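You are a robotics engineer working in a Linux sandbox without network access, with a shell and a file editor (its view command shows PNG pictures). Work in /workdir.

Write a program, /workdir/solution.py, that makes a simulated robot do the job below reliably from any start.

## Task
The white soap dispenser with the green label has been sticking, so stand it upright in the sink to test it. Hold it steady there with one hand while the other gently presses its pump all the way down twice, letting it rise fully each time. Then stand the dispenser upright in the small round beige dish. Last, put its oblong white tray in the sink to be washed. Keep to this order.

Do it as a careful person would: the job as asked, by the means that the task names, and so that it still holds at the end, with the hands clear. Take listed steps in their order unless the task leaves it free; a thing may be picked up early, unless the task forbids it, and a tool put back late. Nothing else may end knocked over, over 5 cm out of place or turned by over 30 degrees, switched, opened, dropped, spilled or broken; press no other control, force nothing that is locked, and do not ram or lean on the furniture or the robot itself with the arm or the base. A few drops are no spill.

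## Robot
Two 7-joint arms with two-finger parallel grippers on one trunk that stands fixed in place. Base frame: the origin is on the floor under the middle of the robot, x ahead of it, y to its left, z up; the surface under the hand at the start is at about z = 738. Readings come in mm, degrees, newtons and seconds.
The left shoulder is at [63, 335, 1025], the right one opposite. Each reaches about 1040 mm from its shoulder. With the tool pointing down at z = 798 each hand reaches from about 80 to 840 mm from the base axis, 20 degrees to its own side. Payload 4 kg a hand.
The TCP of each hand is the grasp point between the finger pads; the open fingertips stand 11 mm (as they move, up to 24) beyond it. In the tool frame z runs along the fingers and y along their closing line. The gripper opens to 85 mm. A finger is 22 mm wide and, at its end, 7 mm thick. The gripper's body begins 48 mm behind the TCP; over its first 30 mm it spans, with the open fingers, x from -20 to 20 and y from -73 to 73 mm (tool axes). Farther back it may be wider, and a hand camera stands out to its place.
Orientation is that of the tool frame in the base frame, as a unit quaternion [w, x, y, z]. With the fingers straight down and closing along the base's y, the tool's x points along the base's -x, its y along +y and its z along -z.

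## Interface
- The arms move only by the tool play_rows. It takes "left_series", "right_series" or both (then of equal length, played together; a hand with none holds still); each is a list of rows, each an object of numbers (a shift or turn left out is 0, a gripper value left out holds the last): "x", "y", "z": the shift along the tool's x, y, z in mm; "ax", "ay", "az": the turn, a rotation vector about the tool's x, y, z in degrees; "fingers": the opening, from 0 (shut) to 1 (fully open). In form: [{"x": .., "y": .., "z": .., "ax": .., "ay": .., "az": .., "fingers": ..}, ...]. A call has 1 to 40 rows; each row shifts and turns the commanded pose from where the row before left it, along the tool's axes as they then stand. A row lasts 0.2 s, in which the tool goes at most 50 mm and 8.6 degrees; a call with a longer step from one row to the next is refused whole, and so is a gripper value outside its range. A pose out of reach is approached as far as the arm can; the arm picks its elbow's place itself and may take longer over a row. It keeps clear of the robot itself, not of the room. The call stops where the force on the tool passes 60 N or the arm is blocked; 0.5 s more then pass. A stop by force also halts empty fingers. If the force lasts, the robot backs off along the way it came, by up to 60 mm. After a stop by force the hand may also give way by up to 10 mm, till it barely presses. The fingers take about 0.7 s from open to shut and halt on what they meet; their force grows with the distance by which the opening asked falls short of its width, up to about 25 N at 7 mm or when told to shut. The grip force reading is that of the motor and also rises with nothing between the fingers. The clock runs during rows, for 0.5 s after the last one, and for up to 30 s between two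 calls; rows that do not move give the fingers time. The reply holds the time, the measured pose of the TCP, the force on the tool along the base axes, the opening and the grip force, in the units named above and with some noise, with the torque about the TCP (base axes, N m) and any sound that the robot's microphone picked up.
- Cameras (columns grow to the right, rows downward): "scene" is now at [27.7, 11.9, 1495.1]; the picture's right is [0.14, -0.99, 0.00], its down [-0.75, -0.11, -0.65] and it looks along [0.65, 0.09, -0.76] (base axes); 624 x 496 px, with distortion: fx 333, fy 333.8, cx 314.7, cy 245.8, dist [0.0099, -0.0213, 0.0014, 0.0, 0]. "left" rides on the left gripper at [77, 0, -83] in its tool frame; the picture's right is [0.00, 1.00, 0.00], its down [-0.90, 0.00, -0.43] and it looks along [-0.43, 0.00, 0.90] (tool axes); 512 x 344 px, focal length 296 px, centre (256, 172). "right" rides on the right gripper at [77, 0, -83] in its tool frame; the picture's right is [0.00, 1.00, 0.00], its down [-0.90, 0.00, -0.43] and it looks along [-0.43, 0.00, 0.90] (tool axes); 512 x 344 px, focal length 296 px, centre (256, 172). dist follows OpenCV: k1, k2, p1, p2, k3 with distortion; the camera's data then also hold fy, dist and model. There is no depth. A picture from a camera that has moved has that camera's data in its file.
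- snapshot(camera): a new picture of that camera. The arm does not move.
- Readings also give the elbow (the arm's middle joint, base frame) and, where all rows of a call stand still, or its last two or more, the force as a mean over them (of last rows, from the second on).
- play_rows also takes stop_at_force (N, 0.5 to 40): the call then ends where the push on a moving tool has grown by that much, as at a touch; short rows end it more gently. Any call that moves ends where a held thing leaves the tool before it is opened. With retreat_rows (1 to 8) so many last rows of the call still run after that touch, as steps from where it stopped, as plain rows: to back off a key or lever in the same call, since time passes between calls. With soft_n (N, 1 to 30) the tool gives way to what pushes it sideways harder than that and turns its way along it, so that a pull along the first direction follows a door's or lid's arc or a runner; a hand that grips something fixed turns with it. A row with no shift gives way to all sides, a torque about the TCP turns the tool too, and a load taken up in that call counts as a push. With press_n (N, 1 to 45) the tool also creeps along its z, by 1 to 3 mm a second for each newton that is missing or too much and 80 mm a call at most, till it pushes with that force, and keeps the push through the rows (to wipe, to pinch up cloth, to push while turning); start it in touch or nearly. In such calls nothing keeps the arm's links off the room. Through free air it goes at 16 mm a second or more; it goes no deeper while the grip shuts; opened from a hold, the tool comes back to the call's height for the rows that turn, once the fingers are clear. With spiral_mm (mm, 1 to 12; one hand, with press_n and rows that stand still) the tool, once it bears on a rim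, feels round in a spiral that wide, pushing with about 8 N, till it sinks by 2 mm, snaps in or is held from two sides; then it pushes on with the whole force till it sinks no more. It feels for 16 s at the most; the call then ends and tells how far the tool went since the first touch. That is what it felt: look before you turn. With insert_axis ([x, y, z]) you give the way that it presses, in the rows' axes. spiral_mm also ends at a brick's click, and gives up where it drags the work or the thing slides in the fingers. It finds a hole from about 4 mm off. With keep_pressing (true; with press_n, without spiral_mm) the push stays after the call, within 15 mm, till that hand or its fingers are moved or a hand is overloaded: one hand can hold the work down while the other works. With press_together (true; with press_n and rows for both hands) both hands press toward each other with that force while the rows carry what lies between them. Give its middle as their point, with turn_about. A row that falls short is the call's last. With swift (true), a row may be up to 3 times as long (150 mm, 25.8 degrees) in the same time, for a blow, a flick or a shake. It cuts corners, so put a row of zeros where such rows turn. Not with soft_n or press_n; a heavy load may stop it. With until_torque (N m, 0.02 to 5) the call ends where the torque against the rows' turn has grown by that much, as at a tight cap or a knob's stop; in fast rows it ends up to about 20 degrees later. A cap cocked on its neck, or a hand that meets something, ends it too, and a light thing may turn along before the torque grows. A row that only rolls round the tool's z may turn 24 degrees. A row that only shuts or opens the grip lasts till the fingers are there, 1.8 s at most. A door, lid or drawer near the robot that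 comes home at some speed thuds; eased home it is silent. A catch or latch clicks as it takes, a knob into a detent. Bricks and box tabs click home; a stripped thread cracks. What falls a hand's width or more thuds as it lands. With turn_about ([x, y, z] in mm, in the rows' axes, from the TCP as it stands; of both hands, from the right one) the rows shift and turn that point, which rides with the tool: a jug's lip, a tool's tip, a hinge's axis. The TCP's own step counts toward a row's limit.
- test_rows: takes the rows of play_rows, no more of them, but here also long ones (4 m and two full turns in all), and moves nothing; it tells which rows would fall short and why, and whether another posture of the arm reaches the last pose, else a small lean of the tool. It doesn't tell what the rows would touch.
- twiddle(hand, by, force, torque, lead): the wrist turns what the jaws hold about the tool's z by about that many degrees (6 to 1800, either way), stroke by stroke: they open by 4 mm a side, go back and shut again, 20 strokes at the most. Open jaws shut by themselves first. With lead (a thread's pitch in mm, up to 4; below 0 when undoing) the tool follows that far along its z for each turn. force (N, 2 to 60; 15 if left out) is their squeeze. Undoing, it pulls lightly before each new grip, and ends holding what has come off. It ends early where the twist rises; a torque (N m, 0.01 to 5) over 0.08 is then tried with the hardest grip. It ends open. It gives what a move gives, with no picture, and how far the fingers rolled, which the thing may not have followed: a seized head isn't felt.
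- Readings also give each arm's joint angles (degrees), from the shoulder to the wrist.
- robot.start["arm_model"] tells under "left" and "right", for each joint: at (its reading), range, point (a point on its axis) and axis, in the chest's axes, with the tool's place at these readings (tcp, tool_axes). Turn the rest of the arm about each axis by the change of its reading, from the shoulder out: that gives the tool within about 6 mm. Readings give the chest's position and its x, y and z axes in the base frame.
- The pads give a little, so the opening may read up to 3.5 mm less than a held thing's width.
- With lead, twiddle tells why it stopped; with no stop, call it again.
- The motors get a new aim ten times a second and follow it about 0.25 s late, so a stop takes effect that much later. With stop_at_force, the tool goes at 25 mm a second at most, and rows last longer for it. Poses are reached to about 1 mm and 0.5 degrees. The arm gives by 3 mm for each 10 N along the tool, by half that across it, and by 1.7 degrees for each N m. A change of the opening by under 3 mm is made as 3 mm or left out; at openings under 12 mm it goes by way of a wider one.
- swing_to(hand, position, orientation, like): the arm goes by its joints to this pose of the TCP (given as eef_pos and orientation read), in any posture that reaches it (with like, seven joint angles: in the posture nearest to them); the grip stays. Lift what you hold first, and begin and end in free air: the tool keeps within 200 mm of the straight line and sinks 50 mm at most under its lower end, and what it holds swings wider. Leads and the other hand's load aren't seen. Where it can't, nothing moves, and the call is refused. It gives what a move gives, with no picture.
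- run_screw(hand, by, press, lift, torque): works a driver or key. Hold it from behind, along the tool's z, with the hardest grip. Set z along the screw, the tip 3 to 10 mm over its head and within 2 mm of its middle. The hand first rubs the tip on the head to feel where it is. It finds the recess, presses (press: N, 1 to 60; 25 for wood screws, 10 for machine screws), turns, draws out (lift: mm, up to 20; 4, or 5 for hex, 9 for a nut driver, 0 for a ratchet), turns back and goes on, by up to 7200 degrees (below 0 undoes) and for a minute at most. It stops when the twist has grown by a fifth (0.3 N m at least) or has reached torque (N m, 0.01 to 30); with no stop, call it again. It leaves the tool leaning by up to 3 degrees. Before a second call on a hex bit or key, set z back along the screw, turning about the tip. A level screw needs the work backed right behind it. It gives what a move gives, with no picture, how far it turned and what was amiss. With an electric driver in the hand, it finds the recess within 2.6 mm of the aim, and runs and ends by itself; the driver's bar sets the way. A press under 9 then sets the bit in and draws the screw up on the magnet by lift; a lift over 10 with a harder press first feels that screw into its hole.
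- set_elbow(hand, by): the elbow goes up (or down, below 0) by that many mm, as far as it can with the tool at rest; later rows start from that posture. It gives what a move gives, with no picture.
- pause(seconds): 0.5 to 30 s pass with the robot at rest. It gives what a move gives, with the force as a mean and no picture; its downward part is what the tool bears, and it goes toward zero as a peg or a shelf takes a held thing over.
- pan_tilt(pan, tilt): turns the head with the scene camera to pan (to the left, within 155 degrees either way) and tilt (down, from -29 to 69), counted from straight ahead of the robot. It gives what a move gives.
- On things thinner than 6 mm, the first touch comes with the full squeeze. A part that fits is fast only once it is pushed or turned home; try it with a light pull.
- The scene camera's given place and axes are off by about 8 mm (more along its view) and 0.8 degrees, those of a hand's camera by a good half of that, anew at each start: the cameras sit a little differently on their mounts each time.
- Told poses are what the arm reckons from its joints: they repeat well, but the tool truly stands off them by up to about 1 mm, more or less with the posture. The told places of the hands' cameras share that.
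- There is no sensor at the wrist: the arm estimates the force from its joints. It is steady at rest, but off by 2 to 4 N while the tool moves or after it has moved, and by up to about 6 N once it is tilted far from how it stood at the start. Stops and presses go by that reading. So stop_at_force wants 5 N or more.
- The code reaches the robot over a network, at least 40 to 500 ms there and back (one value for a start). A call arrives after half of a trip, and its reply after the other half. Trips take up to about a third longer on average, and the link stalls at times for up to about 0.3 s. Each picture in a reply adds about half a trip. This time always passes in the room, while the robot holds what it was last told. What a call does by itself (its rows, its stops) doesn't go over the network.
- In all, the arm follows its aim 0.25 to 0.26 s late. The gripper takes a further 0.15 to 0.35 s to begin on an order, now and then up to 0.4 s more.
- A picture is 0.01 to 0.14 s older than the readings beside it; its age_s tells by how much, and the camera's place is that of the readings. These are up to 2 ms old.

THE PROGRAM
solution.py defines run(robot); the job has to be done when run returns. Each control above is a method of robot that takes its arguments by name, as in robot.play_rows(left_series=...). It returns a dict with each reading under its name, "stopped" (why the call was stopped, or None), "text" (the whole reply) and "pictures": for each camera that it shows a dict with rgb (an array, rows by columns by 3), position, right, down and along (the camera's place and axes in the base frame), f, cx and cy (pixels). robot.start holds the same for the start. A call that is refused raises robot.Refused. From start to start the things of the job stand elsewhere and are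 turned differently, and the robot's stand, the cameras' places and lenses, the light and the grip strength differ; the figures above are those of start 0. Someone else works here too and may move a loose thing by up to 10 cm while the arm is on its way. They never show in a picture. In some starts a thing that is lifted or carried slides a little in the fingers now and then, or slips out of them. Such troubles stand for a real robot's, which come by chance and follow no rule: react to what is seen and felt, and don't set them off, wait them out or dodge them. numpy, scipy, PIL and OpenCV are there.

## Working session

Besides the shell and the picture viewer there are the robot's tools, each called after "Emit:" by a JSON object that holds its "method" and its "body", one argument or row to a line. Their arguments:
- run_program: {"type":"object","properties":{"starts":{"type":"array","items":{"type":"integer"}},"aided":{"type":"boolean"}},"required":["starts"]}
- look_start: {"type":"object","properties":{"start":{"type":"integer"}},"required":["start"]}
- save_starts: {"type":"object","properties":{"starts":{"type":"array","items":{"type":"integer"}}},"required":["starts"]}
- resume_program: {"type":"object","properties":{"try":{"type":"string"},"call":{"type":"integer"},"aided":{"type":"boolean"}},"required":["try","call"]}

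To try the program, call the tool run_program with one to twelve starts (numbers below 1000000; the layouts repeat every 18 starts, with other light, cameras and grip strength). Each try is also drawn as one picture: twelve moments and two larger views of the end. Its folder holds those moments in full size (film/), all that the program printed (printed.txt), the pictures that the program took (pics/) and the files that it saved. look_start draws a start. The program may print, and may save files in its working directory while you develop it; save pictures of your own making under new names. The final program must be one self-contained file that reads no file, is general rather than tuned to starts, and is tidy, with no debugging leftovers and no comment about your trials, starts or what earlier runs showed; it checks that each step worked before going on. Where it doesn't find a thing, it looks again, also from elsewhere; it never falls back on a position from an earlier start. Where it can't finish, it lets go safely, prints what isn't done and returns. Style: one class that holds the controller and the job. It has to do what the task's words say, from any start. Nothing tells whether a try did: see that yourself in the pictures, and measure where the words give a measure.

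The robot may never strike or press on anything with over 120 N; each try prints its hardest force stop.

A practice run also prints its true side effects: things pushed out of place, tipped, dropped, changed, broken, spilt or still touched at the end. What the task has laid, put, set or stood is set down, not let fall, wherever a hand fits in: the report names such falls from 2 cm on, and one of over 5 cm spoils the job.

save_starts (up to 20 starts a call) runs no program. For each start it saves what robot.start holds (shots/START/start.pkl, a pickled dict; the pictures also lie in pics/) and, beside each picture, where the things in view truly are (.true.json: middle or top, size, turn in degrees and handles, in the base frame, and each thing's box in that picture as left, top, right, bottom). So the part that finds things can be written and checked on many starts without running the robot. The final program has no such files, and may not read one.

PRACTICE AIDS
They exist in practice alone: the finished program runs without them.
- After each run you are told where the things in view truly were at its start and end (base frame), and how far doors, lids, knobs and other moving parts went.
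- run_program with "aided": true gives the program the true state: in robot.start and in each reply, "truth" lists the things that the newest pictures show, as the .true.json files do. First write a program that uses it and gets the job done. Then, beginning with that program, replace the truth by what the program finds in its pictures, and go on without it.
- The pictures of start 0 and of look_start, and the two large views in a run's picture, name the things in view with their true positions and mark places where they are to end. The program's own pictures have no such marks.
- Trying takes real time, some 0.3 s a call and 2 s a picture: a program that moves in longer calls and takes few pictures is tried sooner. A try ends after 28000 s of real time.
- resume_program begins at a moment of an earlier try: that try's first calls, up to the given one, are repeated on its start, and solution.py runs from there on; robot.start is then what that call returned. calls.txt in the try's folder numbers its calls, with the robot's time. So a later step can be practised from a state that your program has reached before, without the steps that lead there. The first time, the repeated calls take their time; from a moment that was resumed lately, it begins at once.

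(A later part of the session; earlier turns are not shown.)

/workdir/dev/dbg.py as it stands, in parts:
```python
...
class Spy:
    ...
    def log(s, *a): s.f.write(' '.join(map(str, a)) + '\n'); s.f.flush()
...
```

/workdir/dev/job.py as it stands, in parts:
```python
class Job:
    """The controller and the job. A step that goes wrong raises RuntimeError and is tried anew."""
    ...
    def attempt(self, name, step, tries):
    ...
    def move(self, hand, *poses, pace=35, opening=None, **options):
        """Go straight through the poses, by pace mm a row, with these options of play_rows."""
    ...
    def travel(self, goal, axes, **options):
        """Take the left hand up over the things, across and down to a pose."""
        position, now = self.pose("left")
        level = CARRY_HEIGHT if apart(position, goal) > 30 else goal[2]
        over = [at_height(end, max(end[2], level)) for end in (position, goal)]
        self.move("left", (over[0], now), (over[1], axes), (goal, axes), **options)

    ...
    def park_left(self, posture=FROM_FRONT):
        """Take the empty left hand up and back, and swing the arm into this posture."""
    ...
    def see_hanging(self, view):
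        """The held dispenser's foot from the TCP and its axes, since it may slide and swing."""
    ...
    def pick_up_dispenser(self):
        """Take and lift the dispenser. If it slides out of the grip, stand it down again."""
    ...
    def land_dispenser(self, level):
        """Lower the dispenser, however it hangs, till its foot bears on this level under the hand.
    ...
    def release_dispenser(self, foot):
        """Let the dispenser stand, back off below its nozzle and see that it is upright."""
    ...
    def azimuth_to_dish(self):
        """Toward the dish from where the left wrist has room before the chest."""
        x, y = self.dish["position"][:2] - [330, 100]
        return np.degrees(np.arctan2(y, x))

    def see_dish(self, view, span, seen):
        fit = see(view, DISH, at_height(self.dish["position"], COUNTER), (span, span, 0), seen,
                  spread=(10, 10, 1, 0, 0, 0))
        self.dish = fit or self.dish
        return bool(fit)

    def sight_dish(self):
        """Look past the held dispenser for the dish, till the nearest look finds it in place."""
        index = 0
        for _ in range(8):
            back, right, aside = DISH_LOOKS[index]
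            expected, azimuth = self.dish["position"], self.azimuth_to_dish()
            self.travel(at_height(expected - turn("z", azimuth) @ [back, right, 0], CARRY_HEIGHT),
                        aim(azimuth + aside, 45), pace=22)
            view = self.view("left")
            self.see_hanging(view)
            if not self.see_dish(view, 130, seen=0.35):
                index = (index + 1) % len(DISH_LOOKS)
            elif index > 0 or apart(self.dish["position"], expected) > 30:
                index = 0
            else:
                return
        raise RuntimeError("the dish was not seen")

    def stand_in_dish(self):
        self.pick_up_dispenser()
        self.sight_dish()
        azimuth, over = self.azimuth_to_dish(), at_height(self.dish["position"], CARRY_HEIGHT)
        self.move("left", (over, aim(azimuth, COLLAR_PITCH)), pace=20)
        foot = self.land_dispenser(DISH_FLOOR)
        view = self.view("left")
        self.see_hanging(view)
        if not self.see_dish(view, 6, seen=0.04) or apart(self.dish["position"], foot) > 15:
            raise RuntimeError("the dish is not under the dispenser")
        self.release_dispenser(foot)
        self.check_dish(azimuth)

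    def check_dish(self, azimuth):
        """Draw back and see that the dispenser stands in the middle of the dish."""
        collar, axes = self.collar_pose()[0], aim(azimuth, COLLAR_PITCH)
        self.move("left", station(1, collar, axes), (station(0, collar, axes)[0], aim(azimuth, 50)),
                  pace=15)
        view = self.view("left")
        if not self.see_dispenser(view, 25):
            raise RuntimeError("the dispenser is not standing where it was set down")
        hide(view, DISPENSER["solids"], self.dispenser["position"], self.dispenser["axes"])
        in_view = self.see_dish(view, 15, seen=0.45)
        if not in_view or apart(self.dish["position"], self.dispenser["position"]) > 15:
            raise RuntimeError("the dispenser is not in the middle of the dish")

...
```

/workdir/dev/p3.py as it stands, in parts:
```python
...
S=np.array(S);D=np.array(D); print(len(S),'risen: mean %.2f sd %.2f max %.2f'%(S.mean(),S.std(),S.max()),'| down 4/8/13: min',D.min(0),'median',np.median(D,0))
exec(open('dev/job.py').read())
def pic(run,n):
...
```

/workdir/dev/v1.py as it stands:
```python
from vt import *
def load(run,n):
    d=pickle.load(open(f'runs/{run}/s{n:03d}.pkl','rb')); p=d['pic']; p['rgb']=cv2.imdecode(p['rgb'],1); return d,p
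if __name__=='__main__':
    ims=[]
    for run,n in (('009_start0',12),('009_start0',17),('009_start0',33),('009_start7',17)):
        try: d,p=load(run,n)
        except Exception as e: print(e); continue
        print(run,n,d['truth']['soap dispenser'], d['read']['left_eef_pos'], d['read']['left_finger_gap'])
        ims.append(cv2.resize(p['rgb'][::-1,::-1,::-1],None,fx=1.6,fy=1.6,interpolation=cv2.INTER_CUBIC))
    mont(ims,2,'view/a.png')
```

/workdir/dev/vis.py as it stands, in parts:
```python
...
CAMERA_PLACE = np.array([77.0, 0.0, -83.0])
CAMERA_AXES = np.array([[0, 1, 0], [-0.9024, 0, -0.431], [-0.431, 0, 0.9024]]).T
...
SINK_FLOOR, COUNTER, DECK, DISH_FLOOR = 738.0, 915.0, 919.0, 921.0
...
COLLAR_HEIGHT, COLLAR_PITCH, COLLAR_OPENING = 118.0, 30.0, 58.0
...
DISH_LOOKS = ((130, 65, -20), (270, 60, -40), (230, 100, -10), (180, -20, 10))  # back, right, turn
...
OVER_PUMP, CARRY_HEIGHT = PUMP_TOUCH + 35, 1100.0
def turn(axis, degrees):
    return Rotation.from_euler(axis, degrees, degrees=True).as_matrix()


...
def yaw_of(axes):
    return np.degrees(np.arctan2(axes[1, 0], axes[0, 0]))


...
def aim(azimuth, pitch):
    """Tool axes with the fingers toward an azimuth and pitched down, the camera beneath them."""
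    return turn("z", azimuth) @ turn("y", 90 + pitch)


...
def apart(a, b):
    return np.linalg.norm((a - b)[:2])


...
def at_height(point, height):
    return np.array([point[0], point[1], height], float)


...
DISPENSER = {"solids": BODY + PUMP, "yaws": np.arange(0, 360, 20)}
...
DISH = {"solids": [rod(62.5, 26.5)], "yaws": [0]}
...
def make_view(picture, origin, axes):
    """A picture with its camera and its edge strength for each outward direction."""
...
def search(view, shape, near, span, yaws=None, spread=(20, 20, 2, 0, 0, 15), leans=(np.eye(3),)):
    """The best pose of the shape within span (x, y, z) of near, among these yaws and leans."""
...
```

```bash
cd /workdir; ls runs | tail -16; d=$(ls -d runs/041*239*); echo $d; sed -n 1,400p $d/log.txt | awk 'NR>=118 && NR<=190' | cut -c1-170; cat dev/res_more.py; sed -n 78,100p $d/calls.txt | cut -c1-140
```

```text
037_start18
038_start25
039_start24
040_start18
041_start227
041_start234
041_start235
041_start236
041_start237
041_start238
041_start239
041_start240
041_start241
041_start242
041_start243
041_start244
runs/041_start239
   SEE dish 90 [398.4, 428.0, 915.0] tilt 0 yaw 0 score 0.92 seen 0.77 
91 play l 9 150.2 [435.9, 287.7, 1099.1] F [-1.9, -1.6, -3.5] gap 30.0 q [51, 8, 11, 106, 44, 79, 69]  
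92 snap left
   SEE hang 92 [431.1, 284.0, 1075.0] tilt 24 yaw 143 score 0.88 seen 0.38 
   SEE hang 92 [431.6, 285.0, 1074.6] tilt 25 yaw 144 score 0.83 seen 0.38 
   SEE dish 92 [399.1, 428.1, 914.9] tilt 0 yaw 0 score 0.85 seen 0.36 
93 play l 8 154.6 [398.3, 428.7, 1100.7] F [2.6, -1.4, -2.7] gap 30.0 q [44, 10, 17, 116, 54, 83, 53]  
94 snap left
   SEE hang 94 [396.8, 429.3, 1075.9] tilt 11 yaw 161 score 0.88 seen 0.38 
   SEE hang 94 [397.2, 430.7, 1075.8] tilt 11 yaw 170 score 0.78 seen 0.37 
95 play l 4 158.7 [420.0, 439.9, 1100.1] F [-0.8, -0.9, -1.6] gap 30.0 q [45, 12, 22, 114, 55, 80, 56]  
96 play l 15 162.3 [420.2, 440.4, 1067.5] F [-0.1, 0.0, -0.8] gap 30.0 q [44, 15, 22, 117, 56, 75, 51]  14 (left hand): the force on the tool changed by as muc 
97 snap left
   SEE hang 97 [418.4, 441.3, 1042.6] tilt 11 yaw 164 score 0.85 seen 0.38 
   SEE hang 97 [419.0, 445.6, 1042.3] tilt 18 yaw 144 score 0.68 seen 0.40 
   SEE dish 97 [393.1, 422.1, 915.0] tilt 0 yaw 0 score 0.00 seen 0.00 
##### Trying to stand the dispenser in the dish: the dish is not under the dispenser.
98 play l 10 166.9 [436.0, 286.5, 1099.9] F [-1.1, -1.8, -5.3] gap 30.0 q [51, 8, 11, 106, 44, 79, 68]  
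99 snap left
   SEE hang 99 [431.6, 283.1, 1076.0] tilt 24 yaw 140 score 0.90 seen 0.38 
   SEE hang 99 [432.5, 284.7, 1075.5] tilt 24 yaw 152 score 0.80 seen 0.37 
   SEE dish 99 [399.3, 428.0, 914.9] tilt 0 yaw 0 score 0.87 seen 0.37 
100 play l 8 171.6 [398.8, 429.4, 1099.6] F [1.7, -0.6, -5.5] gap 29.2 q [44, 10, 17, 116, 54, 82, 53]  
101 snap left
   SEE hang 101 [397.8, 429.7, 1074.0] tilt 14 yaw 158 score 0.88 seen 0.36 
   SEE hang 101 [397.7, 429.0, 1073.5] tilt 14 yaw 164 score 0.86 seen 0.36 
102 play l 4 174.6 [417.7, 450.1, 1100.1] F [-0.5, 1.3, -4.9] gap 29.2 q [41, 10, 18, 115, 57, 79, 56]  
103 play l 15 178.1 [417.8, 449.8, 1067.7] F [0.3, 1.8, -2.2] gap 29.2 q [42, 14, 20, 119, 57, 74, 51]  14 (left hand): the force on the tool changed by as muc 
104 snap left
   SEE hang 104 [416.4, 449.8, 1041.8] tilt 14 yaw 162 score 0.84 seen 0.35 
   SEE hang 104 [416.4, 450.0, 1041.8] tilt 14 yaw 162 score 0.85 seen 0.35 
   SEE dish 104 [393.3, 422.0, 915.0] tilt 0 yaw 0 score 0.00 seen 0.00 
##### Trying to stand the dispenser in the dish: the dish is not under the dispenser.
105 play l 11 182.6 [436.5, 287.0, 1099.0] F [1.3, 0.5, -6.1] gap 29.2 q [49, 8, 9, 106, 44, 79, 68]  
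106 snap left
   SEE hang 106 [432.4, 282.7, 1074.1] tilt 27 yaw 138 score 0.89 seen 0.36 
   SEE hang 106 [432.1, 282.3, 1074.2] tilt 28 yaw 134 score 0.86 seen 0.36 
   SEE dish 106 [399.2, 427.5, 914.9] tilt 0 yaw 0 score 0.86 seen 0.41 
107 play l 8 186.6 [398.5, 427.8, 1100.9] F [1.3, -0.2, -3.2] gap 29.2 q [43, 10, 15, 116, 55, 83, 53]  
108 snap left
   SEE hang 108 [397.4, 428.2, 1075.5] tilt 14 yaw 158 score 0.87 seen 0.35 
   SEE hang 108 [397.3, 427.6, 1075.2] tilt 14 yaw 160 score 0.87 seen 0.35 
109 play l 4 190.1 [419.2, 448.1, 1100.6] F [0.0, 1.2, -3.7] gap 29.2 q [40, 11, 17, 115, 57, 80, 55]  
110 play l 15 193.6 [418.1, 448.3, 1067.7] F [0.1, 1.1, -1.7] gap 29.2 q [42, 14, 20, 119, 57, 75, 50]  14 (left hand): the force on the tool changed by as muc 
111 snap left
   SEE hang 111 [416.7, 448.4, 1041.9] tilt 14 yaw 165 score 0.82 seen 0.37 
   SEE hang 111 [416.8, 448.5, 1042.1] tilt 14 yaw 160 score 0.83 seen 0.35 
   SEE dish 111 [393.2, 421.5, 915.0] tilt 0 yaw 0 score 0.00 seen 0.00 
##### Trying to stand the dispenser in the dish: the dish is not under the dispenser.
112 play l 11 198.5 [435.8, 285.8, 1100.4] F [-0.6, 0.8, -5.2] gap 28.9 q [49, 8, 8, 105, 44, 79, 68]  
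113 snap left
   SEE hang 113 [431.4, 280.7, 1075.6] tilt 29 yaw 141 score 0.84 seen 0.35 
   SEE hang 113 [431.2, 280.3, 1075.4] tilt 30 yaw 145 score 0.88 seen 0.35 
   SEE dish 113 [399.1, 427.7, 914.9] tilt 0 yaw 0 score 0.85 seen 0.39 
114 play l 8 202.8 [399.2, 427.7, 1100.3] F [0.4, -1.2, -3.7] gap 28.9 q [42, 10, 15, 116, 54, 84, 53]  
115 snap left
   SEE hang 115 [398.2, 427.3, 1073.9] tilt 16 yaw 160 score 0.86 seen 0.35 
   SEE hang 115 [398.3, 427.4, 1073.9] tilt 16 yaw 160 score 0.85 seen 0.35 
116 play l 5 206.1 [418.7, 455.2, 1099.9] F [1.0, -1.1, -4.5] gap 28.9 q [38, 11, 17, 115, 57, 79, 56]  
117 play l 14 209.4 [418.6, 455.4, 1067.4] F [0.8, -1.2, -1.1] gap 28.9 q [41, 14, 20, 119, 57, 74, 51]  13 (left hand): the force on the tool changed by as muc 
118 snap left
   SEE hang 118 [417.5, 455.2, 1041.6] tilt 16 yaw 157 score 0.84 seen 0.35 
   SEE hang 118 [417.4, 454.8, 1041.5] tilt 16 yaw 159 score 0.86 seen 0.35 
   SEE dish 118 [393.1, 421.7, 915.0] tilt 0 yaw 0 score 0.00 seen 0.00 
##### Trying to stand the dispenser in the dish: the dish is not under the dispenser.
119 play l 11 214.2 [435.4, 286.4, 1100.3] F [-1.8, -0.1, -5.6] gap 28.9 q [49, 7, 8, 106, 44, 79, 68]  
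120 snap left
   SEE hang 120 [431.0, 281.9, 1075.6] tilt 30 yaw 139 score 0.86 seen 0.35 
   SEE hang 120 [430.9, 281.5, 1075.8] tilt 30 yaw 135 score 0.85 seen 0.36 
   SEE dish 120 [399.2, 428.0, 914.9] tilt 0 yaw 0 score 0.86 seen 0.40 
121 play l 8 218.2 [399.4, 429.3, 1099.9] F [2.0, 0.0, -4.5] gap 28.9 q [42, 10, 14, 116, 55, 83, 53]  
122 snap left
   SEE hang 122 [398.0, 428.4, 1074.3] tilt 16 yaw 159 score 0.86 seen 0.34 


def run(robot):
    global _spy
    _spy = Spy(robot)
    import builtins
    def say(*a): _spy.log('#####', *a); builtins.print(_spy.n, *a)
    globals()['print'] = say
    j = Job(_spy)
    j.readings.update(_spy.pause(seconds=0.5))
    j.mounts = {h: (CAMERA_PLACE, CAMERA_AXES) for h in ('left', 'right')}
    j.view('scene')
    j.sink = {'position': np.array([(512 if _spy.T['kitchen sink']['top'][0] < 540 else 562), -160, 744.]), 'axes': np.eye(3)}
    j.dish = {'position': np.array([420, 450, 915.]), 'axes': np.eye(3)}
    j.held = 'dispenser'; j.grip = j.pose('left')[1].T @ turn('z', _spy.T['soap dispenser']['yaw'] + 180)
    try: print(j.attempt('sink', j.stand_in_sink, 6))
    finally: _pk.dump(_spy.pics, open('fits.pkl', 'wb'))
78 117.1 s play_rows
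79 122.2 s play_rows
80 123.7 s play_rows
81 125.2 s play_rows
82 125.4 s snapshot
83 127.8 s play_rows
84 129.8 s play_rows
85 131.8 s play_rows
86 132.0 s snapshot
87 140.8 s play_rows
88 141.1 s snapshot
89 145.7 s play_rows
90 145.9 s snapshot
91 150.2 s play_rows
92 150.4 s snapshot
93 154.6 s play_rows
94 154.8 s snapshot
95 158.7 s play_rows
96 162.3 s play_rows
97 162.5 s snapshot
98 166.9 s play_rows
99 167.2 s snapshot
100 171.6 s play_rows
```

```bash
cd /workdir; cat > dev/h2.py <<'E'
import glob,re
rows=[]
for d in sorted(glob.glob('runs/0[34]*_start*')):
    try: L=open(d+'/log.txt').read().split('\n')
    except: continue
    last=None
    for i,l in enumerate(L):
        if ' play l' in l: last=l
        m=re.search(r'SEE dish (\d+) .*score ([\d.]+) seen ([\d.]+)',l)
        if m and last:
            z=float(re.search(r'\[([-\d.]+), ([-\d.]+), ([-\d.]+)\]',last).group(3))
            kind='land' if 'force on the tool' in last else ('look' if abs(z-1100)<3 else 'check')
            rows.append((kind,float(m.group(3)),float(m.group(2)),d[5:],m.group(1)))
for k in ('land','look'):
    R=sorted(r for r in rows if r[0]==k and not (r[3].endswith('239') and int(r[4])>100))
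    print(k,len(R)); print([r[1:] for r in R[:14]]); print('scores', sorted((r[2],r[1],r[3],r[4]) for r in R)[:10]); print('median',R[len(R)//2])
E
python3 dev/h2.py
```

```text
land 29
[(0.0, 0.0, '041_start239', '97'), (0.07, 0.9, '035_start231', '91'), (0.07, 0.94, '035_start226', '95'), (0.07, 0.95, '033_start44', '106'), (0.08, 0.89, '041_start241', '103'), (0.08, 0.93, '033_start40', '90'), (0.09, 0.91, '033_start14', '98'), (0.09, 0.94, '033_start43', '83'), (0.09, 0.97, '041_start240', '162'), (0.1, 0.88, '041_start242', '92'), (0.1, 0.96, '041_start238', '89'), (0.1, 0.97, '033_start13', '107'), (0.11, 0.93, '041_start235', '90'), (0.11, 0.93, '041_start236', '88')]
scores [(0.0, 0.0, '041_start239', '97'), (0.85, 0.12, '035_start233', '96'), (0.86, 0.13, '041_start244', '95'), (0.87, 0.12, '033_start9', '86'), (0.88, 0.1, '041_start242', '92'), (0.88, 0.15, '035_start225', '88'), (0.89, 0.08, '041_start241', '103'), (0.9, 0.07, '035_start231', '91'), (0.9, 0.18, '033_start37', '98'), (0.91, 0.09, '033_start14', '98')]
median ('land', 0.11, 0.95, '033_start42', '88')
look 34
[(0.32, 0.87, '041_start239', '88'), (0.33, 0.95, '035_start232', '88'), (0.36, 0.85, '041_start239', '92'), (0.37, 0.87, '041_start239', '99'), (0.41, 0.96, '035_start231', '86'), (0.42, 0.94, '041_start238', '84'), (0.44, 0.84, '035_start226', '90'), (0.44, 0.92, '033_start42', '83'), (0.45, 0.94, '033_start40', '85'), (0.48, 0.89, '041_start236', '83'), (0.48, 0.93, '033_start14', '93'), (0.48, 0.94, '033_start43', '78'), (0.5, 0.81, '033_start9', '81'), (0.52, 0.81, '041_start244', '90')]
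scores [(0.81, 0.5, '033_start9', '81'), (0.81, 0.52, '041_start244', '90'), (0.84, 0.44, '035_start226', '90'), (0.85, 0.36, '041_start239', '92'), (0.86, 0.52, '033_start44', '101'), (0.87, 0.32, '041_start239', '88'), (0.87, 0.37, '041_start239', '99'), (0.87, 0.54, '033_start37', '92'), (0.87, 0.59, '041_start240', '157'), (0.87, 0.66, '041_start235', '85')]
median ('look', 0.54, 0.91, '041_start237', '90')
```

```bash
cd /workdir; python3 - <<'E'
p='dev/job.py'; s=open(p).read()
old=s[s.index('    def sight_dish(self):'):s.index('    def check_dish(self, azimuth):')]
new='''    def sight_dish(self):
        """Look past the held dispenser for the dish, till it is found where it was last seen."""
        index = 0
        for _ in range(8):
            back, right, aside = DISH_LOOKS[index]
            expected, azimuth = self.dish["position"], self.azimuth_to_dish()
            self.travel(at_height(expected - turn("z", azimuth) @ [back, right, 0], CARRY_HEIGHT),
                        aim(azimuth + aside, 45), pace=22)
            view = self.view("left")
            self.see_hanging(view)
            if not self.see_dish(view, 130, seen=0.3):
                index = (index + 1) % len(DISH_LOOKS)
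            elif apart(self.dish["position"], expected) > 30:
                index = 0
            else:
                return
        raise RuntimeError("the dish was not seen")

    def stand_in_dish(self):
        self.pick_up_dispenser()
        self.sight_dish()
        azimuth, over = self.azimuth_to_dish(), at_height(self.dish["position"], CARRY_HEIGHT)
        self.move("left", (over, aim(azimuth, COLLAR_PITCH)), pace=20)
        foot = self.land_dispenser(DISH_FLOOR)
        if self.rim_is_amiss(foot):
            raise RuntimeError("the dish is not under the dispenser")
        self.release_dispenser(foot)
        self.check_dish(azimuth)

    def rim_is_amiss(self, foot):
        """True if the dish's rim should show beside the held dispenser, but is not round its foot."""
        view = self.view("left")
        self.see_hanging(view)
        rim = search(view, DISH, at_height(self.dish["position"], COUNTER), (6, 6, 0),
                     spread=(10, 10, 1, 0, 0, 0))
        return rim["seen"] > 0.04 and (rim["score"] < 0.68 or apart(rim["position"], foot) > 15)

'''
s=s.replace(old,new); open(p,'w').write(s)
E
awk 'length>100{print FILENAME": "FNR}' dev/job.py
d=runs/041_start239; grep -n "SEE dish\|SEE sink" $d/log.txt | head -4; grep -n "SEE pads" $d/log.txt; sed -n 100,118p $d/log.txt | cut -c1-170
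```

```text
dev/job.py: 497
6:   SEE sink 3 [553.0, -162.8, 746.4] tilt 1 yaw -0 score 0.75 seen 0.97 
7:   SEE dish 3 [392.3, 426.8, 918.6] tilt 0 yaw 0 score 0.99 seen 1.00 
113:   SEE dish 88 [399.3, 427.4, 914.9] tilt 0 yaw 0 score 0.87 seen 0.32 
118:   SEE dish 90 [398.4, 428.0, 915.0] tilt 0 yaw 0 score 0.92 seen 0.77 
2:   SEE pads 1 [-3.5, 5.3, -5.3] tilt 0 yaw 0 score 0.95 seen 0.85 
4:   SEE pads 2 [-2.0, 0.7, -5.4] tilt 0 yaw 0 score 0.92 seen 0.86 
81 play l 3 125.2 [606.7, -46.5, 878.4] F [-0.3, -0.1, -2.2] gap 58.5 q [26, 47, -22, 115, 151, 47, 27]  
82 snap left
   SEE disp 82 [641.4, -63.6, 739.1] tilt 0 yaw 66 score 0.87 seen 0.75 
83 play l 5 127.8 [641.8, -63.7, 857.5] F [-1.6, 1.4, -1.4] gap 58.5 q [26, 52, -21, 108, 152, 44, 29]  
84 play l 1 129.8 [641.9, -63.7, 857.7] F [-1.4, 0.5, -1.7] gap 30.3 q [26, 51, -21, 108, 152, 44, 29]  
85 play l 6 131.8 [641.7, -63.8, 907.8] F [-0.4, 0.1, -4.8] gap 30.3 q [26, 44, -20, 107, 147, 38, 32]  
86 snap left
   SEE hang 86 [640.9, -63.2, 906.8] tilt 1 yaw 75 score 0.83 seen 0.33 
   SEE hang 86 [645.7, -68.2, 905.5] tilt 17 yaw 31 score 0.67 seen 0.35 
87 play l 29 140.8 [432.6, 287.2, 1101.4] F [0.9, -1.0, -4.3] gap 30.0 q [49, 8, 9, 105, 44, 80, 68]  
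88 snap left
   SEE hang 88 [428.3, 283.4, 1077.1] tilt 24 yaw 143 score 0.90 seen 0.37 
   SEE hang 88 [428.9, 284.4, 1076.7] tilt 25 yaw 142 score 0.84 seen 0.37 
   SEE dish 88 [399.3, 427.4, 914.9] tilt 0 yaw 0 score 0.87 seen 0.32 
89 play l 9 145.7 [400.2, 149.6, 1099.9] F [-1.0, -0.8, -6.3] gap 30.0 q [64, 10, 2, 103, 45, 81, 67]  
90 snap left
   SEE hang 90 [395.0, 147.9, 1076.0] tilt 23 yaw 116 score 0.91 seen 0.38 
   SEE hang 90 [396.6, 149.5, 1075.0] tilt 28 yaw 113 score 0.80 seen 0.39 
   SEE dish 90 [398.4, 428.0, 915.0] tilt 0 yaw 0 score 0.92 seen 0.77 
```

```bash
cd /workdir; python3 - <<'E'
p='dev/job.py'; s=open(p).read()
s=s.replace('''"""True if the dish's rim should show beside the held dispenser, but is not round its foot."""''','''"""True if the dish's rim should show past the held dispenser, but isn't round its foot."""''')
open(p,'w').write(s)
E
awk 'length>100{print FILENAME": "FNR}' dev/job.py
cat > dev/res_dish.py <<'E'


def run(robot):
    global _spy
    _spy = Spy(robot)
    import builtins
    def say(*a): _spy.log('#####', *a); builtins.print(_spy.n, *a)
    globals()['print'] = say
    j = Job(_spy)
    j.readings.update(_spy.pause(seconds=0.5))
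    j.mounts = {'left': (CAMERA_PLACE - [-3.5, 5.3, -5.3], CAMERA_AXES), 'right': (CAMERA_PLACE, CAMERA_AXES)}
    j.sink = {'position': np.array([553.0, -162.8, 746.4]), 'axes': np.eye(3)}
    j.dish = {'position': np.array([392.3, 426.8, 918.6]), 'axes': np.eye(3)}
    j.held = 'dispenser'; j.grip = aim(-25, 30).T @ turn('z', 66)
    try:
        print(j.attempt('dish', j.stand_in_dish, 4)); print(j.attempt('tray', j.put_tray_in_sink, 4)); j.park_left()
    finally: _pk.dump(_spy.pics, open('fits.pkl', 'wb'))
E
cat dev/vis.py dev/job.py dev/dbg.py dev/res_dish.py > solution.py
```

```text
(no output)
```

Emit:
{"method": "resume_program", "body": {
  "try": "041_start239",
  "call": 88
}}

```text
start 239: the program ran to its end; ended at 484 s after 77 calls; force stops 0; side effects: none; picture: runs/042_start239/film.png
truly, at the start (base frame, mm): soap dispenser middle [800.0, 75.0, 991.0], turned -90.0 degrees; kitchen sink top [562.0, -160.0, 738.0], turned 0.0 degrees; soap dispenser pump middle [800.0, 85.0, 1081.0], slid to -0.0 (shut 0.0, open 13.0); spoon dish middle [400.0, 428.0, 929.0], turned -171.0 degrees; soap tray middle [800.0, 30.0, 928.0], turned 0.0 degrees; faucet spout middle [733.0, -289.0, 1228.0], turned to 60.0 degrees (shut 0.0, open 60.0)
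truly, at the end (base frame, mm): soap dispenser middle [401.0, 435.0, 992.0], turned -31.0 degrees; kitchen sink top [562.0, -160.0, 738.0], turned 0.0 degrees; soap dispenser pump middle [398.0, 432.0, 1082.0], slid to -0.0 (shut 0.0, open 13.0); spoon dish middle [400.0, 428.0, 929.0], turned -171.0 degrees; soap tray middle [560.0, -11.0, 747.0], turned 0.0 degrees; faucet spout middle [733.0, -289.0, 1228.0], turned to 60.0 degrees (shut 0.0, open 60.0); dish brush middle [745.0, 376.0, 1039.0], turned -135.0 degrees
truly, parts that move: soap dispenser pump slides from 0 (shut) to 13 (open) mm: -0 at the start, -0 to 13 on the way, -0 at the end; faucet spout turns from 0 (shut) to 60 (open) degrees: 60 at the start, 60 to 60 on the way, 60 at the end; faucet lever turns from 0 (shut) to 45 (open) degrees: 0 at the start, 0 to 0 on the way, 0 at the end; sink window left crank turns from 0 (shut) to 720 (open) degrees: 0 at the start, 0 to 0 on the way, 0 at the end; left tip-out tray turns from 0 (shut) to 40 (open) degrees: -0 at the start, -0 to -0 on the way, -0 at the end; right tip-out tray turns from 0 (shut) to 40 (open) degrees: -0 at the start, -0 to -0 on the way, -0 at the end
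13 Trying to dish: the dispenser is not standing where it was set down.
29 Trying to dish: the dispenser was not seen anywhere.
43 Trying to dish: the dispenser was not seen anywhere.
57 Trying to dish: the dispenser was not seen anywhere.
57 False
75 True
```

```bash
cd /workdir; d=runs/042_start239; sed -n 1,70p $d/log.txt | cut -c1-170; cat dev/show.py
```

```text
1 paus l 0 142.4 [432.8, 286.6, 1101.1] F [1.1, -1.0, -4.3] gap 30.0 q [50, 8, 9, 105, 44, 80, 68]  
2 play l 3 143.7 [432.0, 287.0, 1099.6] F [1.0, -1.0, -3.7] gap 30.0 q [49, 8, 9, 105, 44, 80, 67]  
3 snap left
   SEE hang 3 [427.7, 283.5, 1075.7] tilt 23 yaw 137 score 0.88 seen 0.39 
   SEE hang 3 [428.9, 286.1, 1074.4] tilt 27 yaw 141 score 0.78 seen 0.38 
   SEE dish 3 [399.5, 427.7, 914.9] tilt 0 yaw 0 score 0.87 seen 0.34 
4 play l 8 147.7 [399.9, 428.5, 1100.7] F [1.0, 0.1, -4.5] gap 30.0 q [47, 10, 20, 116, 54, 82, 54]  
5 snap left
   SEE hang 5 [398.3, 428.4, 1076.1] tilt 12 yaw 159 score 0.85 seen 0.38 
   SEE hang 5 [398.9, 433.2, 1075.8] tilt 18 yaw 145 score 0.70 seen 0.41 
6 play l 4 150.7 [422.7, 439.7, 1100.4] F [0.8, 0.0, -3.5] gap 30.0 q [44, 12, 21, 114, 55, 79, 56]  
7 play l 15 154.2 [422.3, 440.0, 1067.4] F [2.0, -0.1, -0.4] gap 30.0 q [43, 15, 21, 117, 56, 75, 51]  14 (left hand): the force on the tool changed by as muc 
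8 snap left
   SEE hang 8 [420.7, 441.1, 1042.7] tilt 12 yaw 163 score 0.84 seen 0.38 
   SEE hang 8 [421.3, 445.8, 1042.1] tilt 18 yaw 148 score 0.71 seen 0.41 
   SEE dish 8 [393.5, 421.7, 915.0] tilt 0 yaw 0 score 0.00 seen 0.00 
9 play l 1 157.0 [422.3, 439.9, 1067.1] F [2.1, 0.1, -0.6] gap 42.2 q [43, 15, 21, 118, 56, 75, 51]  
10 play l 5 158.7 [399.9, 427.4, 1039.4] F [0.3, 0.1, 1.8] gap 42.2 q [45, 16, 19, 122, 55, 74, 44]  
11 play l 1 160.1 [400.0, 427.7, 1039.1] F [0.2, 0.4, 1.1] gap 58.1 q [45, 16, 19, 122, 55, 74, 44]  
12 play l 5 161.8 [391.2, 390.1, 1061.1] F [1.7, 2.2, -1.2] gap 58.1 q [49, 15, 16, 118, 51, 81, 46]  
13 snap left
   SEE disp 13 [402.1, 438.4, 925.4] tilt 0 yaw -167 score 0.51 seen 0.81 
##### Trying to dish: the dispenser is not standing where it was set down.
14 play l 1 163.5 [391.2, 390.1, 1061.1] F [1.6, 2.1, -1.3] gap 58.1 q [49, 15, 16, 118, 51, 82, 45]  
15 play l 6 165.4 [378.8, 330.9, 1116.8] F [0.5, -0.1, -2.1] gap 58.1 q [55, 14, 13, 107, 46, 96, 50]  
16 play l 12 168.5 [430.8, 130.1, 1210.6] F [2.1, 1.0, -0.9] gap 58.1 q [54, -3, 11, 87, 22, 74, 135]  
17 swin l 0 170.4 [430.2, 129.6, 1209.5] F [1.5, 0.3, -0.9] gap 58.1 q [44, -3, 1, 87, 21, 74, 135]  
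18 play l 12 173.6 [442.5, 208.0, 1220.1] F [0.5, -1.9, -1.1] gap 58.1 q [36, 14, 10, 60, 13, 107, 88]  
19 snap left
   SEE disp 19 [398.9, 446.1, 917.5] tilt 0 yaw 150 score 0.88 seen 0.51 
   SEE hang 19 [419.6, 423.5, 941.9] tilt 90 yaw -163 score 0.63 seen 0.85 
20 play l 5 190.2 [413.1, 297.5, 1200.0] F [1.9, 0.7, -1.7] gap 58.1 q [31, -1, 9, 83, 19, 92, 110]  
21 snap left
   SEE disp 21 [405.1, 438.7, 917.8] tilt 0 yaw 142 score 0.64 seen 1.00 
   SEE hang 21 [418.5, 536.7, 944.2] tilt 93 yaw -13 score 0.58 seen 1.00 
22 play l 12 212.8 [513.7, -3.3, 1098.5] F [-0.2, 0.4, -0.5] gap 58.1 q [37, 33, -2, 51, 4, 92, 141]  
23 snap left
   SEE disp 23 [553.6, -141.8, 737.8] tilt 0 yaw -79 score 0.49 seen 1.00 
24 play l 6 227.5 [552.7, 67.4, 1061.3] F [-0.2, 0.1, -0.5] gap 58.1 q [29, 24, -2, 74, 7, 67, 157]  
25 snap left
   SEE disp 25 [572.5, -156.8, 737.9] tilt 0 yaw 110 score 0.49 seen 0.99 
26 play l 8 240.7 [583.1, 17.2, 1129.8] F [-0.7, -0.1, -2.7] gap 58.1 q [51, 18, 7, 86, 39, 48, 115]  
27 snap left
   SEE disp 27 [839.8, -222.2, 923.4] tilt 0 yaw -13 score 0.52 seen 1.00 
28 play l 5 244.2 [583.3, 107.6, 1149.1] F [0.9, -3.4, -2.3] gap 58.1 q [34, 7, 3, 97, 25, 36, 144]  
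29 snap left
   SEE disp 29 [787.6, -187.0, 923.3] tilt 0 yaw -40 score 0.58 seen 1.00 
##### Trying to dish: the dispenser was not seen anywhere.
30 play l 6 248.2 [431.0, 130.4, 1211.4] F [1.1, 0.0, -4.3] gap 58.1 q [39, -2, -3, 86, 20, 74, 137]  
31 swin l 0 249.2 [430.5, 130.1, 1210.3] F [0.1, 1.1, -3.6] gap 58.1 q [39, -2, -4, 86, 21, 74, 136]  
32 play l 8 251.7 [583.0, 16.6, 1129.2] F [-0.4, 1.3, -2.4] gap 58.1 q [41, 18, -6, 85, 44, 51, 113]  
33 snap left
   SEE disp 33 [786.8, -192.6, 922.7] tilt 0 yaw 143 score 0.50 seen 1.00 
34 play l 5 254.8 [582.3, 107.3, 1149.7] F [1.9, 0.1, -1.7] gap 58.1 q [23, 8, -9, 96, 28, 37, 141]  
35 snap left
   SEE disp 35 [787.2, -187.1, 923.1] tilt 0 yaw 140 score 0.57 seen 1.00 
36 play l 8 259.2 [512.5, -2.2, 1100.5] F [0.4, -0.3, -1.4] gap 58.1 q [30, 34, -17, 52, 13, 92, 137]  
37 snap left
   SEE disp 37 [564.8, -160.8, 737.7] tilt 0 yaw -84 score 0.49 seen 1.00 
38 play l 6 274.0 [552.7, 67.4, 1060.0] F [-0.9, -0.7, -0.8] gap 58.1 q [19, 26, -19, 74, 16, 69, 150]  
39 snap left
   SEE disp 39 [569.4, -157.9, 737.7] tilt 0 yaw 123 score 0.51 seen 0.97 
40 play l 14 292.8 [442.0, 206.6, 1219.7] F [1.2, -0.3, -0.7] gap 58.1 q [26, 14, -5, 60, 17, 108, 84]  
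41 snap left
   SEE disp 41 [398.9, 445.9, 917.3] tilt 0 yaw 152 score 0.88 seen 0.50 
   SEE hang 41 [419.3, 423.3, 942.6] tilt 90 yaw -162 score 0.60 seen 0.85 
42 play l 5 310.9 [413.0, 297.5, 1200.3] F [2.9, -0.5, 0.3] gap 58.1 q [18, 0, -4, 82, 19, 92, 110]  
43 snap left
   SEE disp 43 [405.0, 439.1, 917.5] tilt 0 yaw 142 score 0.60 seen 1.00 
##### Trying to dish: the dispenser was not seen anywhere.
from v1 import *
SH={'disp':DISPENSER,'tray':TRAY,'dish':DISH,'sink':SINK,'pads':PADS,'hang':HANGING}
def shot(run,n,sc=1.3):
    fits=pickle.load(open(f'runs/{run}/fits.pkl','rb')); d,p=load(run,n)
    fs=[f for f in fits if f[0]==n]
    if not fs:
        return cv2.resize(p['rgb'][:,:,::-1],None,fx=sc,fy=sc)
    v=make_view(p,fs[0][3],fs[0][4]); v['rgb']=p['rgb']; H=v['hidden'].shape
    best={}
    for f in fs:
        if f[1] not in best or f[2]['merit']>best[f[1]][2]['merit']: best[f[1]]=f
    v['hidden']=np.unpackbits(fs[-1][5])[:H[0]*H[1]].reshape(H)
    return draw(v,[(SH[k],f[2]) for k,f in best.items()],sc,f'{run} {n} '+' '.join('%s %.2f/%.2f'%(k,f[2]['score'],f[2]['seen']) for k,f in best.items()))
if __name__=='__main__':
    ims=[]
    for a in sys.argv[1:]:
        run,ns=a.split(':')
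        ims+=[shot(run,int(n)) for n in ns.split(',')]
    mont(ims,min(3,len(ims)),'view/a.png')
```

```bash
cd /workdir/dev; python3 show.py 042_start239:8,13,19,21 2>&1 | tail -3; ls -la ../view/a.png view/a.png 2>/dev/null; cd ..; python3 dev/show.py 042_start239:8,13,19,21 2>&1 | tail -3; ls -la view/a.png
```

```text
    fits=pickle.load(open(f'runs/{run}/fits.pkl','rb')); d,p=load(run,n)
                     ~~~~^^^^^^^^^^^^^^^^^^^^^^^^^^^^^
FileNotFoundError: [Errno 2] No such file or directory: 'runs/042_start239/fits.pkl'
-rw-r--r-- 1 agent agent 1305454 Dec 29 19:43 ../view/a.png
-rw-r--r-- 1 agent agent 1741749 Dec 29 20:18 view/a.png
```

View /workdir/view/a.png

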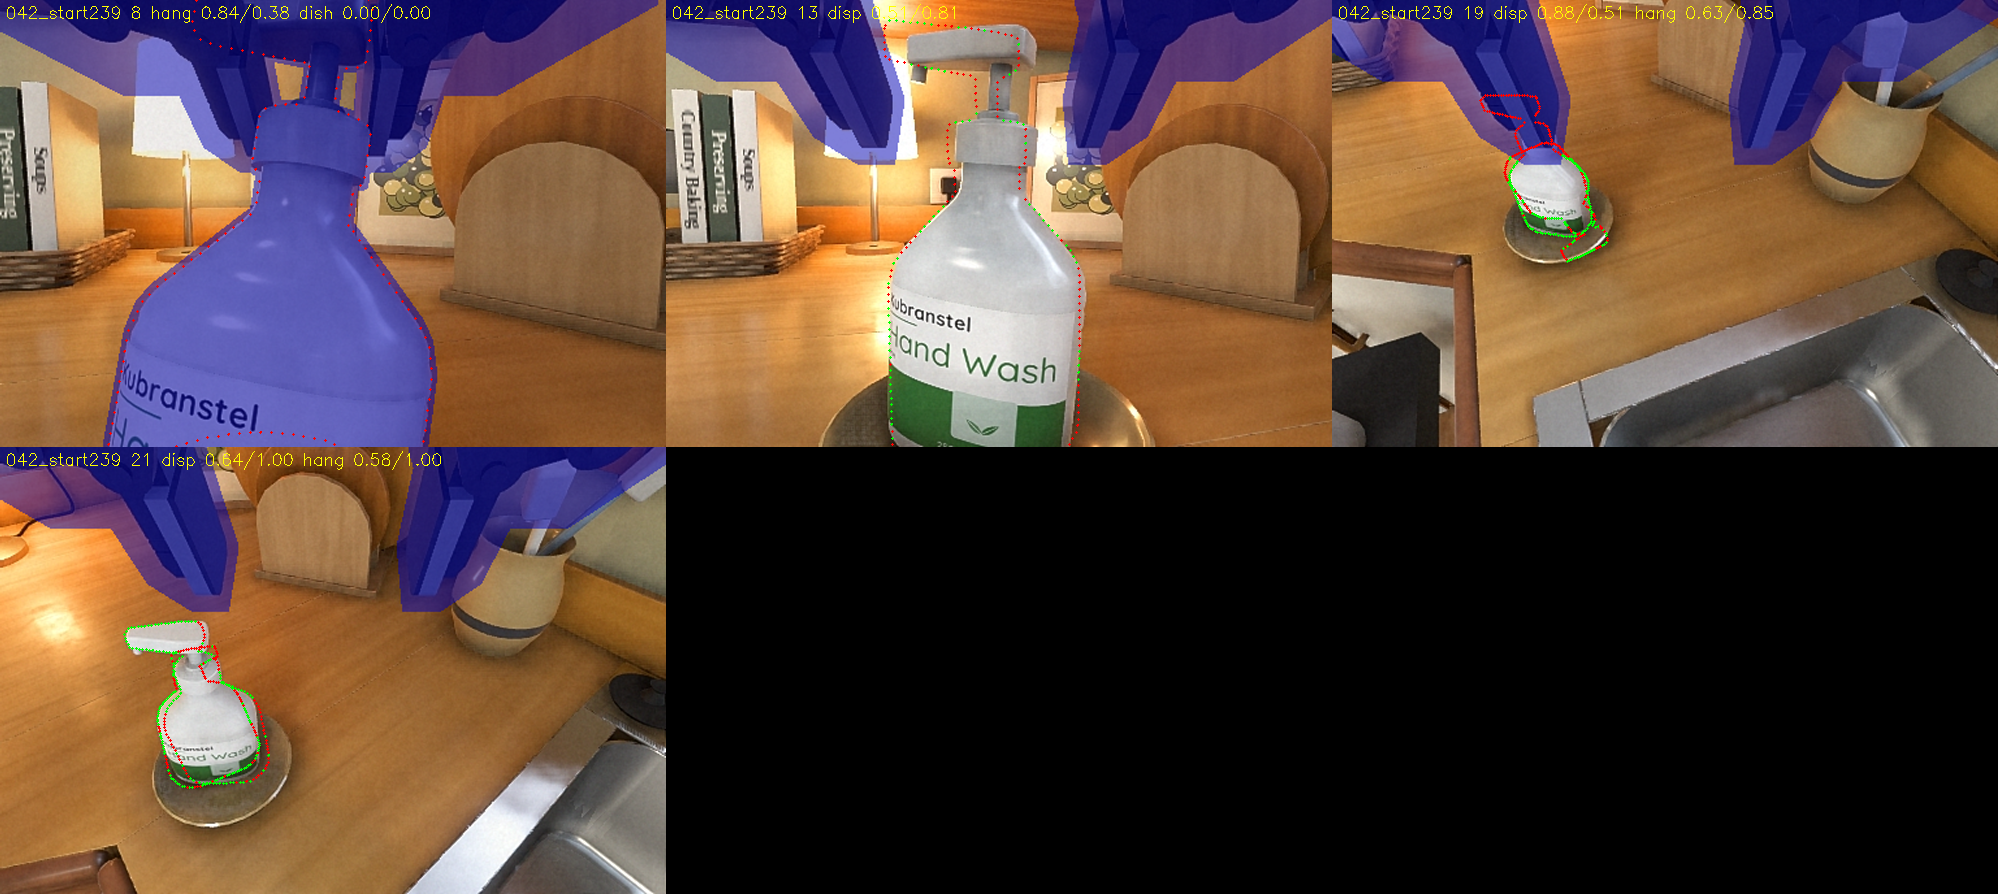

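```bash
cd /workdir; sed -n 1,30p dev/v1.py | cut -c1-200; cat > dev/v12.py <<'E'
from v1 import *
import time
run='042_start239'
fits=pickle.load(open(f'runs/{run}/fits.pkl','rb'))
S=np.array([553.0,-162.8,0])
deck=(S+[235,190,923],(60,260,0)); basin=(S+[0,120,738],(150,240,0)); counter=(S+[-50,640,917],(240,240,0))
for n,(near,span) in [(13,(np.array([399.9,427.6,921]),(25,25,3))),(19,counter),(21,counter),(23,basin),(25,basin),(27,deck),(29,deck)]:
    d,p=load(run,n); f=[f for f in fits if f[0]==n][0]
    v=make_view(p,f[3],f[4]); H=v['hidden'].shape; v['hidden']=np.unpackbits(f[5])[:H[0]*H[1]].reshape(H)
    for s in (0,1,2,3):
        t=time.process_time(); g=search(v,DISPENSER,near,span,spread=(20,20,2,s,s,15))
        print(n,s,g['position'].round(1),'lean',(g['axes'][:2,2]*57.3).round(1),'yaw %.0f score %.2f seen %.2f t %.1f'%(yaw_of(g['axes']),g['score'],g['seen'],time.process_time()-t))
E
python3 dev/v12.py
```

```text
from vt import *
def load(run,n):
    d=pickle.load(open(f'runs/{run}/s{n:03d}.pkl','rb')); p=d['pic']; p['rgb']=cv2.imdecode(p['rgb'],1); return d,p
if __name__=='__main__':
    ims=[]
    for run,n in (('009_start0',12),('009_start0',17),('009_start0',33),('009_start7',17)):
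        try: d,p=load(run,n)
        except Exception as e: print(e); continue
        print(run,n,d['truth']['soap dispenser'], d['read']['left_eef_pos'], d['read']['left_finger_gap'])
        ims.append(cv2.resize(p['rgb'][::-1,::-1,::-1],None,fx=1.6,fy=1.6,interpolation=cv2.INTER_CUBIC))
    mont(ims,2,'view/a.png')
13 0 [402.1 438.4 925.4] lean [0. 0.] yaw -167 score 0.51 seen 0.81 t 0.3
13 1 [397.4 441.5 925.6] lean [ 3.3 -4.1] yaw 151 score 0.87 seen 0.85 t 0.3
13 2 [397.3 441.9 925.4] lean [ 3.3 -4.7] yaw 150 score 0.90 seen 0.84 t 0.3
13 3 [397.2 441.9 925.4] lean [ 3.3 -4.8] yaw 149 score 0.91 seen 0.84 t 0.3
19 0 [398.9 446.1 917.5] lean [0. 0.] yaw 150 score 0.88 seen 0.51 t 1.3
19 1 [398.5 446.  917.5] lean [0.4 0.1] yaw -30 score 0.89 seen 0.51 t 1.5
19 2 [397.9 445.9 917.5] lean [1.1 0.1] yaw -30 score 0.90 seen 0.51 t 1.6
19 3 [397.4 446.1 917.6] lean [ 1.8 -0.4] yaw -29 score 0.89 seen 0.54 t 1.9
21 0 [405.1 438.7 917.8] lean [0. 0.] yaw 142 score 0.64 seen 1.00 t 2.3
21 1 [400.2 444.4 917. ] lean [ 2.3 -1.2] yaw 149 score 0.69 seen 1.00 t 2.2
21 2 [397.8 443.8 919.9] lean [ 3.4 -2.9] yaw 150 score 0.86 seen 1.00 t 1.8
21 3 [397.5 443.8 920.3] lean [ 3.5 -3.3] yaw 150 score 0.88 seen 1.00 t 1.7
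23 0 [ 553.6 -141.8  737.8] lean [0. 0.] yaw -79 score 0.49 seen 1.00 t 1.1
23 1 [ 554.7 -141.9  737.9] lean [-0.7 -0.1] yaw -78 score 0.55 seen 1.00 t 1.2
23 2 [ 557.  -141.3  737.9] lean [-1.8 -0.8] yaw -75 score 0.57 seen 1.00 t 1.1
23 3 [ 568.5 -170.4  738. ] lean [-1.8 -0.4] yaw -77 score 0.57 seen 1.00 t 0.9
25 0 [ 572.5 -156.8  737.9] lean [0. 0.] yaw 110 score 0.49 seen 0.99 t 1.0
25 1 [ 573.4 -156.2  737.8] lean [-0.6 -0.2] yaw 111 score 0.51 seen 0.98 t 1.1
25 2 [ 573.7 -156.   737.9] lean [-0.8 -0.4] yaw 110 score 0.51 seen 0.98 t 1.0
25 3 [ 573.9 -155.8  737.9] lean [-1.  -0.5] yaw 110 score 0.53 seen 0.98 t 1.1
27 0 [ 839.8 -222.2  923.4] lean [0. 0.] yaw -13 score 0.52 seen 1.00 t 0.8
27 1 [ 840.1 -222.8  923.4] lean [0.2 0.2] yaw -14 score 0.53 seen 1.00 t 0.8
27 2 [ 839.4 -222.6  923.3] lean [0.3 0.3] yaw -14 score 0.52 seen 1.00 t 0.8
27 3 [ 839.4 -222.6  923.4] lean [0.3 0.3] yaw -14 score 0.52 seen 1.00 t 0.8
29 0 [ 787.6 -187.   923.3] lean [0. 0.] yaw -40 score 0.58 seen 1.00 t 0.8
29 1 [ 786.7 -187.3  923.6] lean [0.2 0.2] yaw -42 score 0.56 seen 1.00 t 0.7
29 2 [ 786.  -187.9  923.6] lean [0.5 0.4] yaw -45 score 0.57 seen 1.00 t 0.7
29 3 [ 785.8 -187.7  923.7] lean [0.6 0.4] yaw -44 score 0.58 seen 1.00 t 0.9
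```

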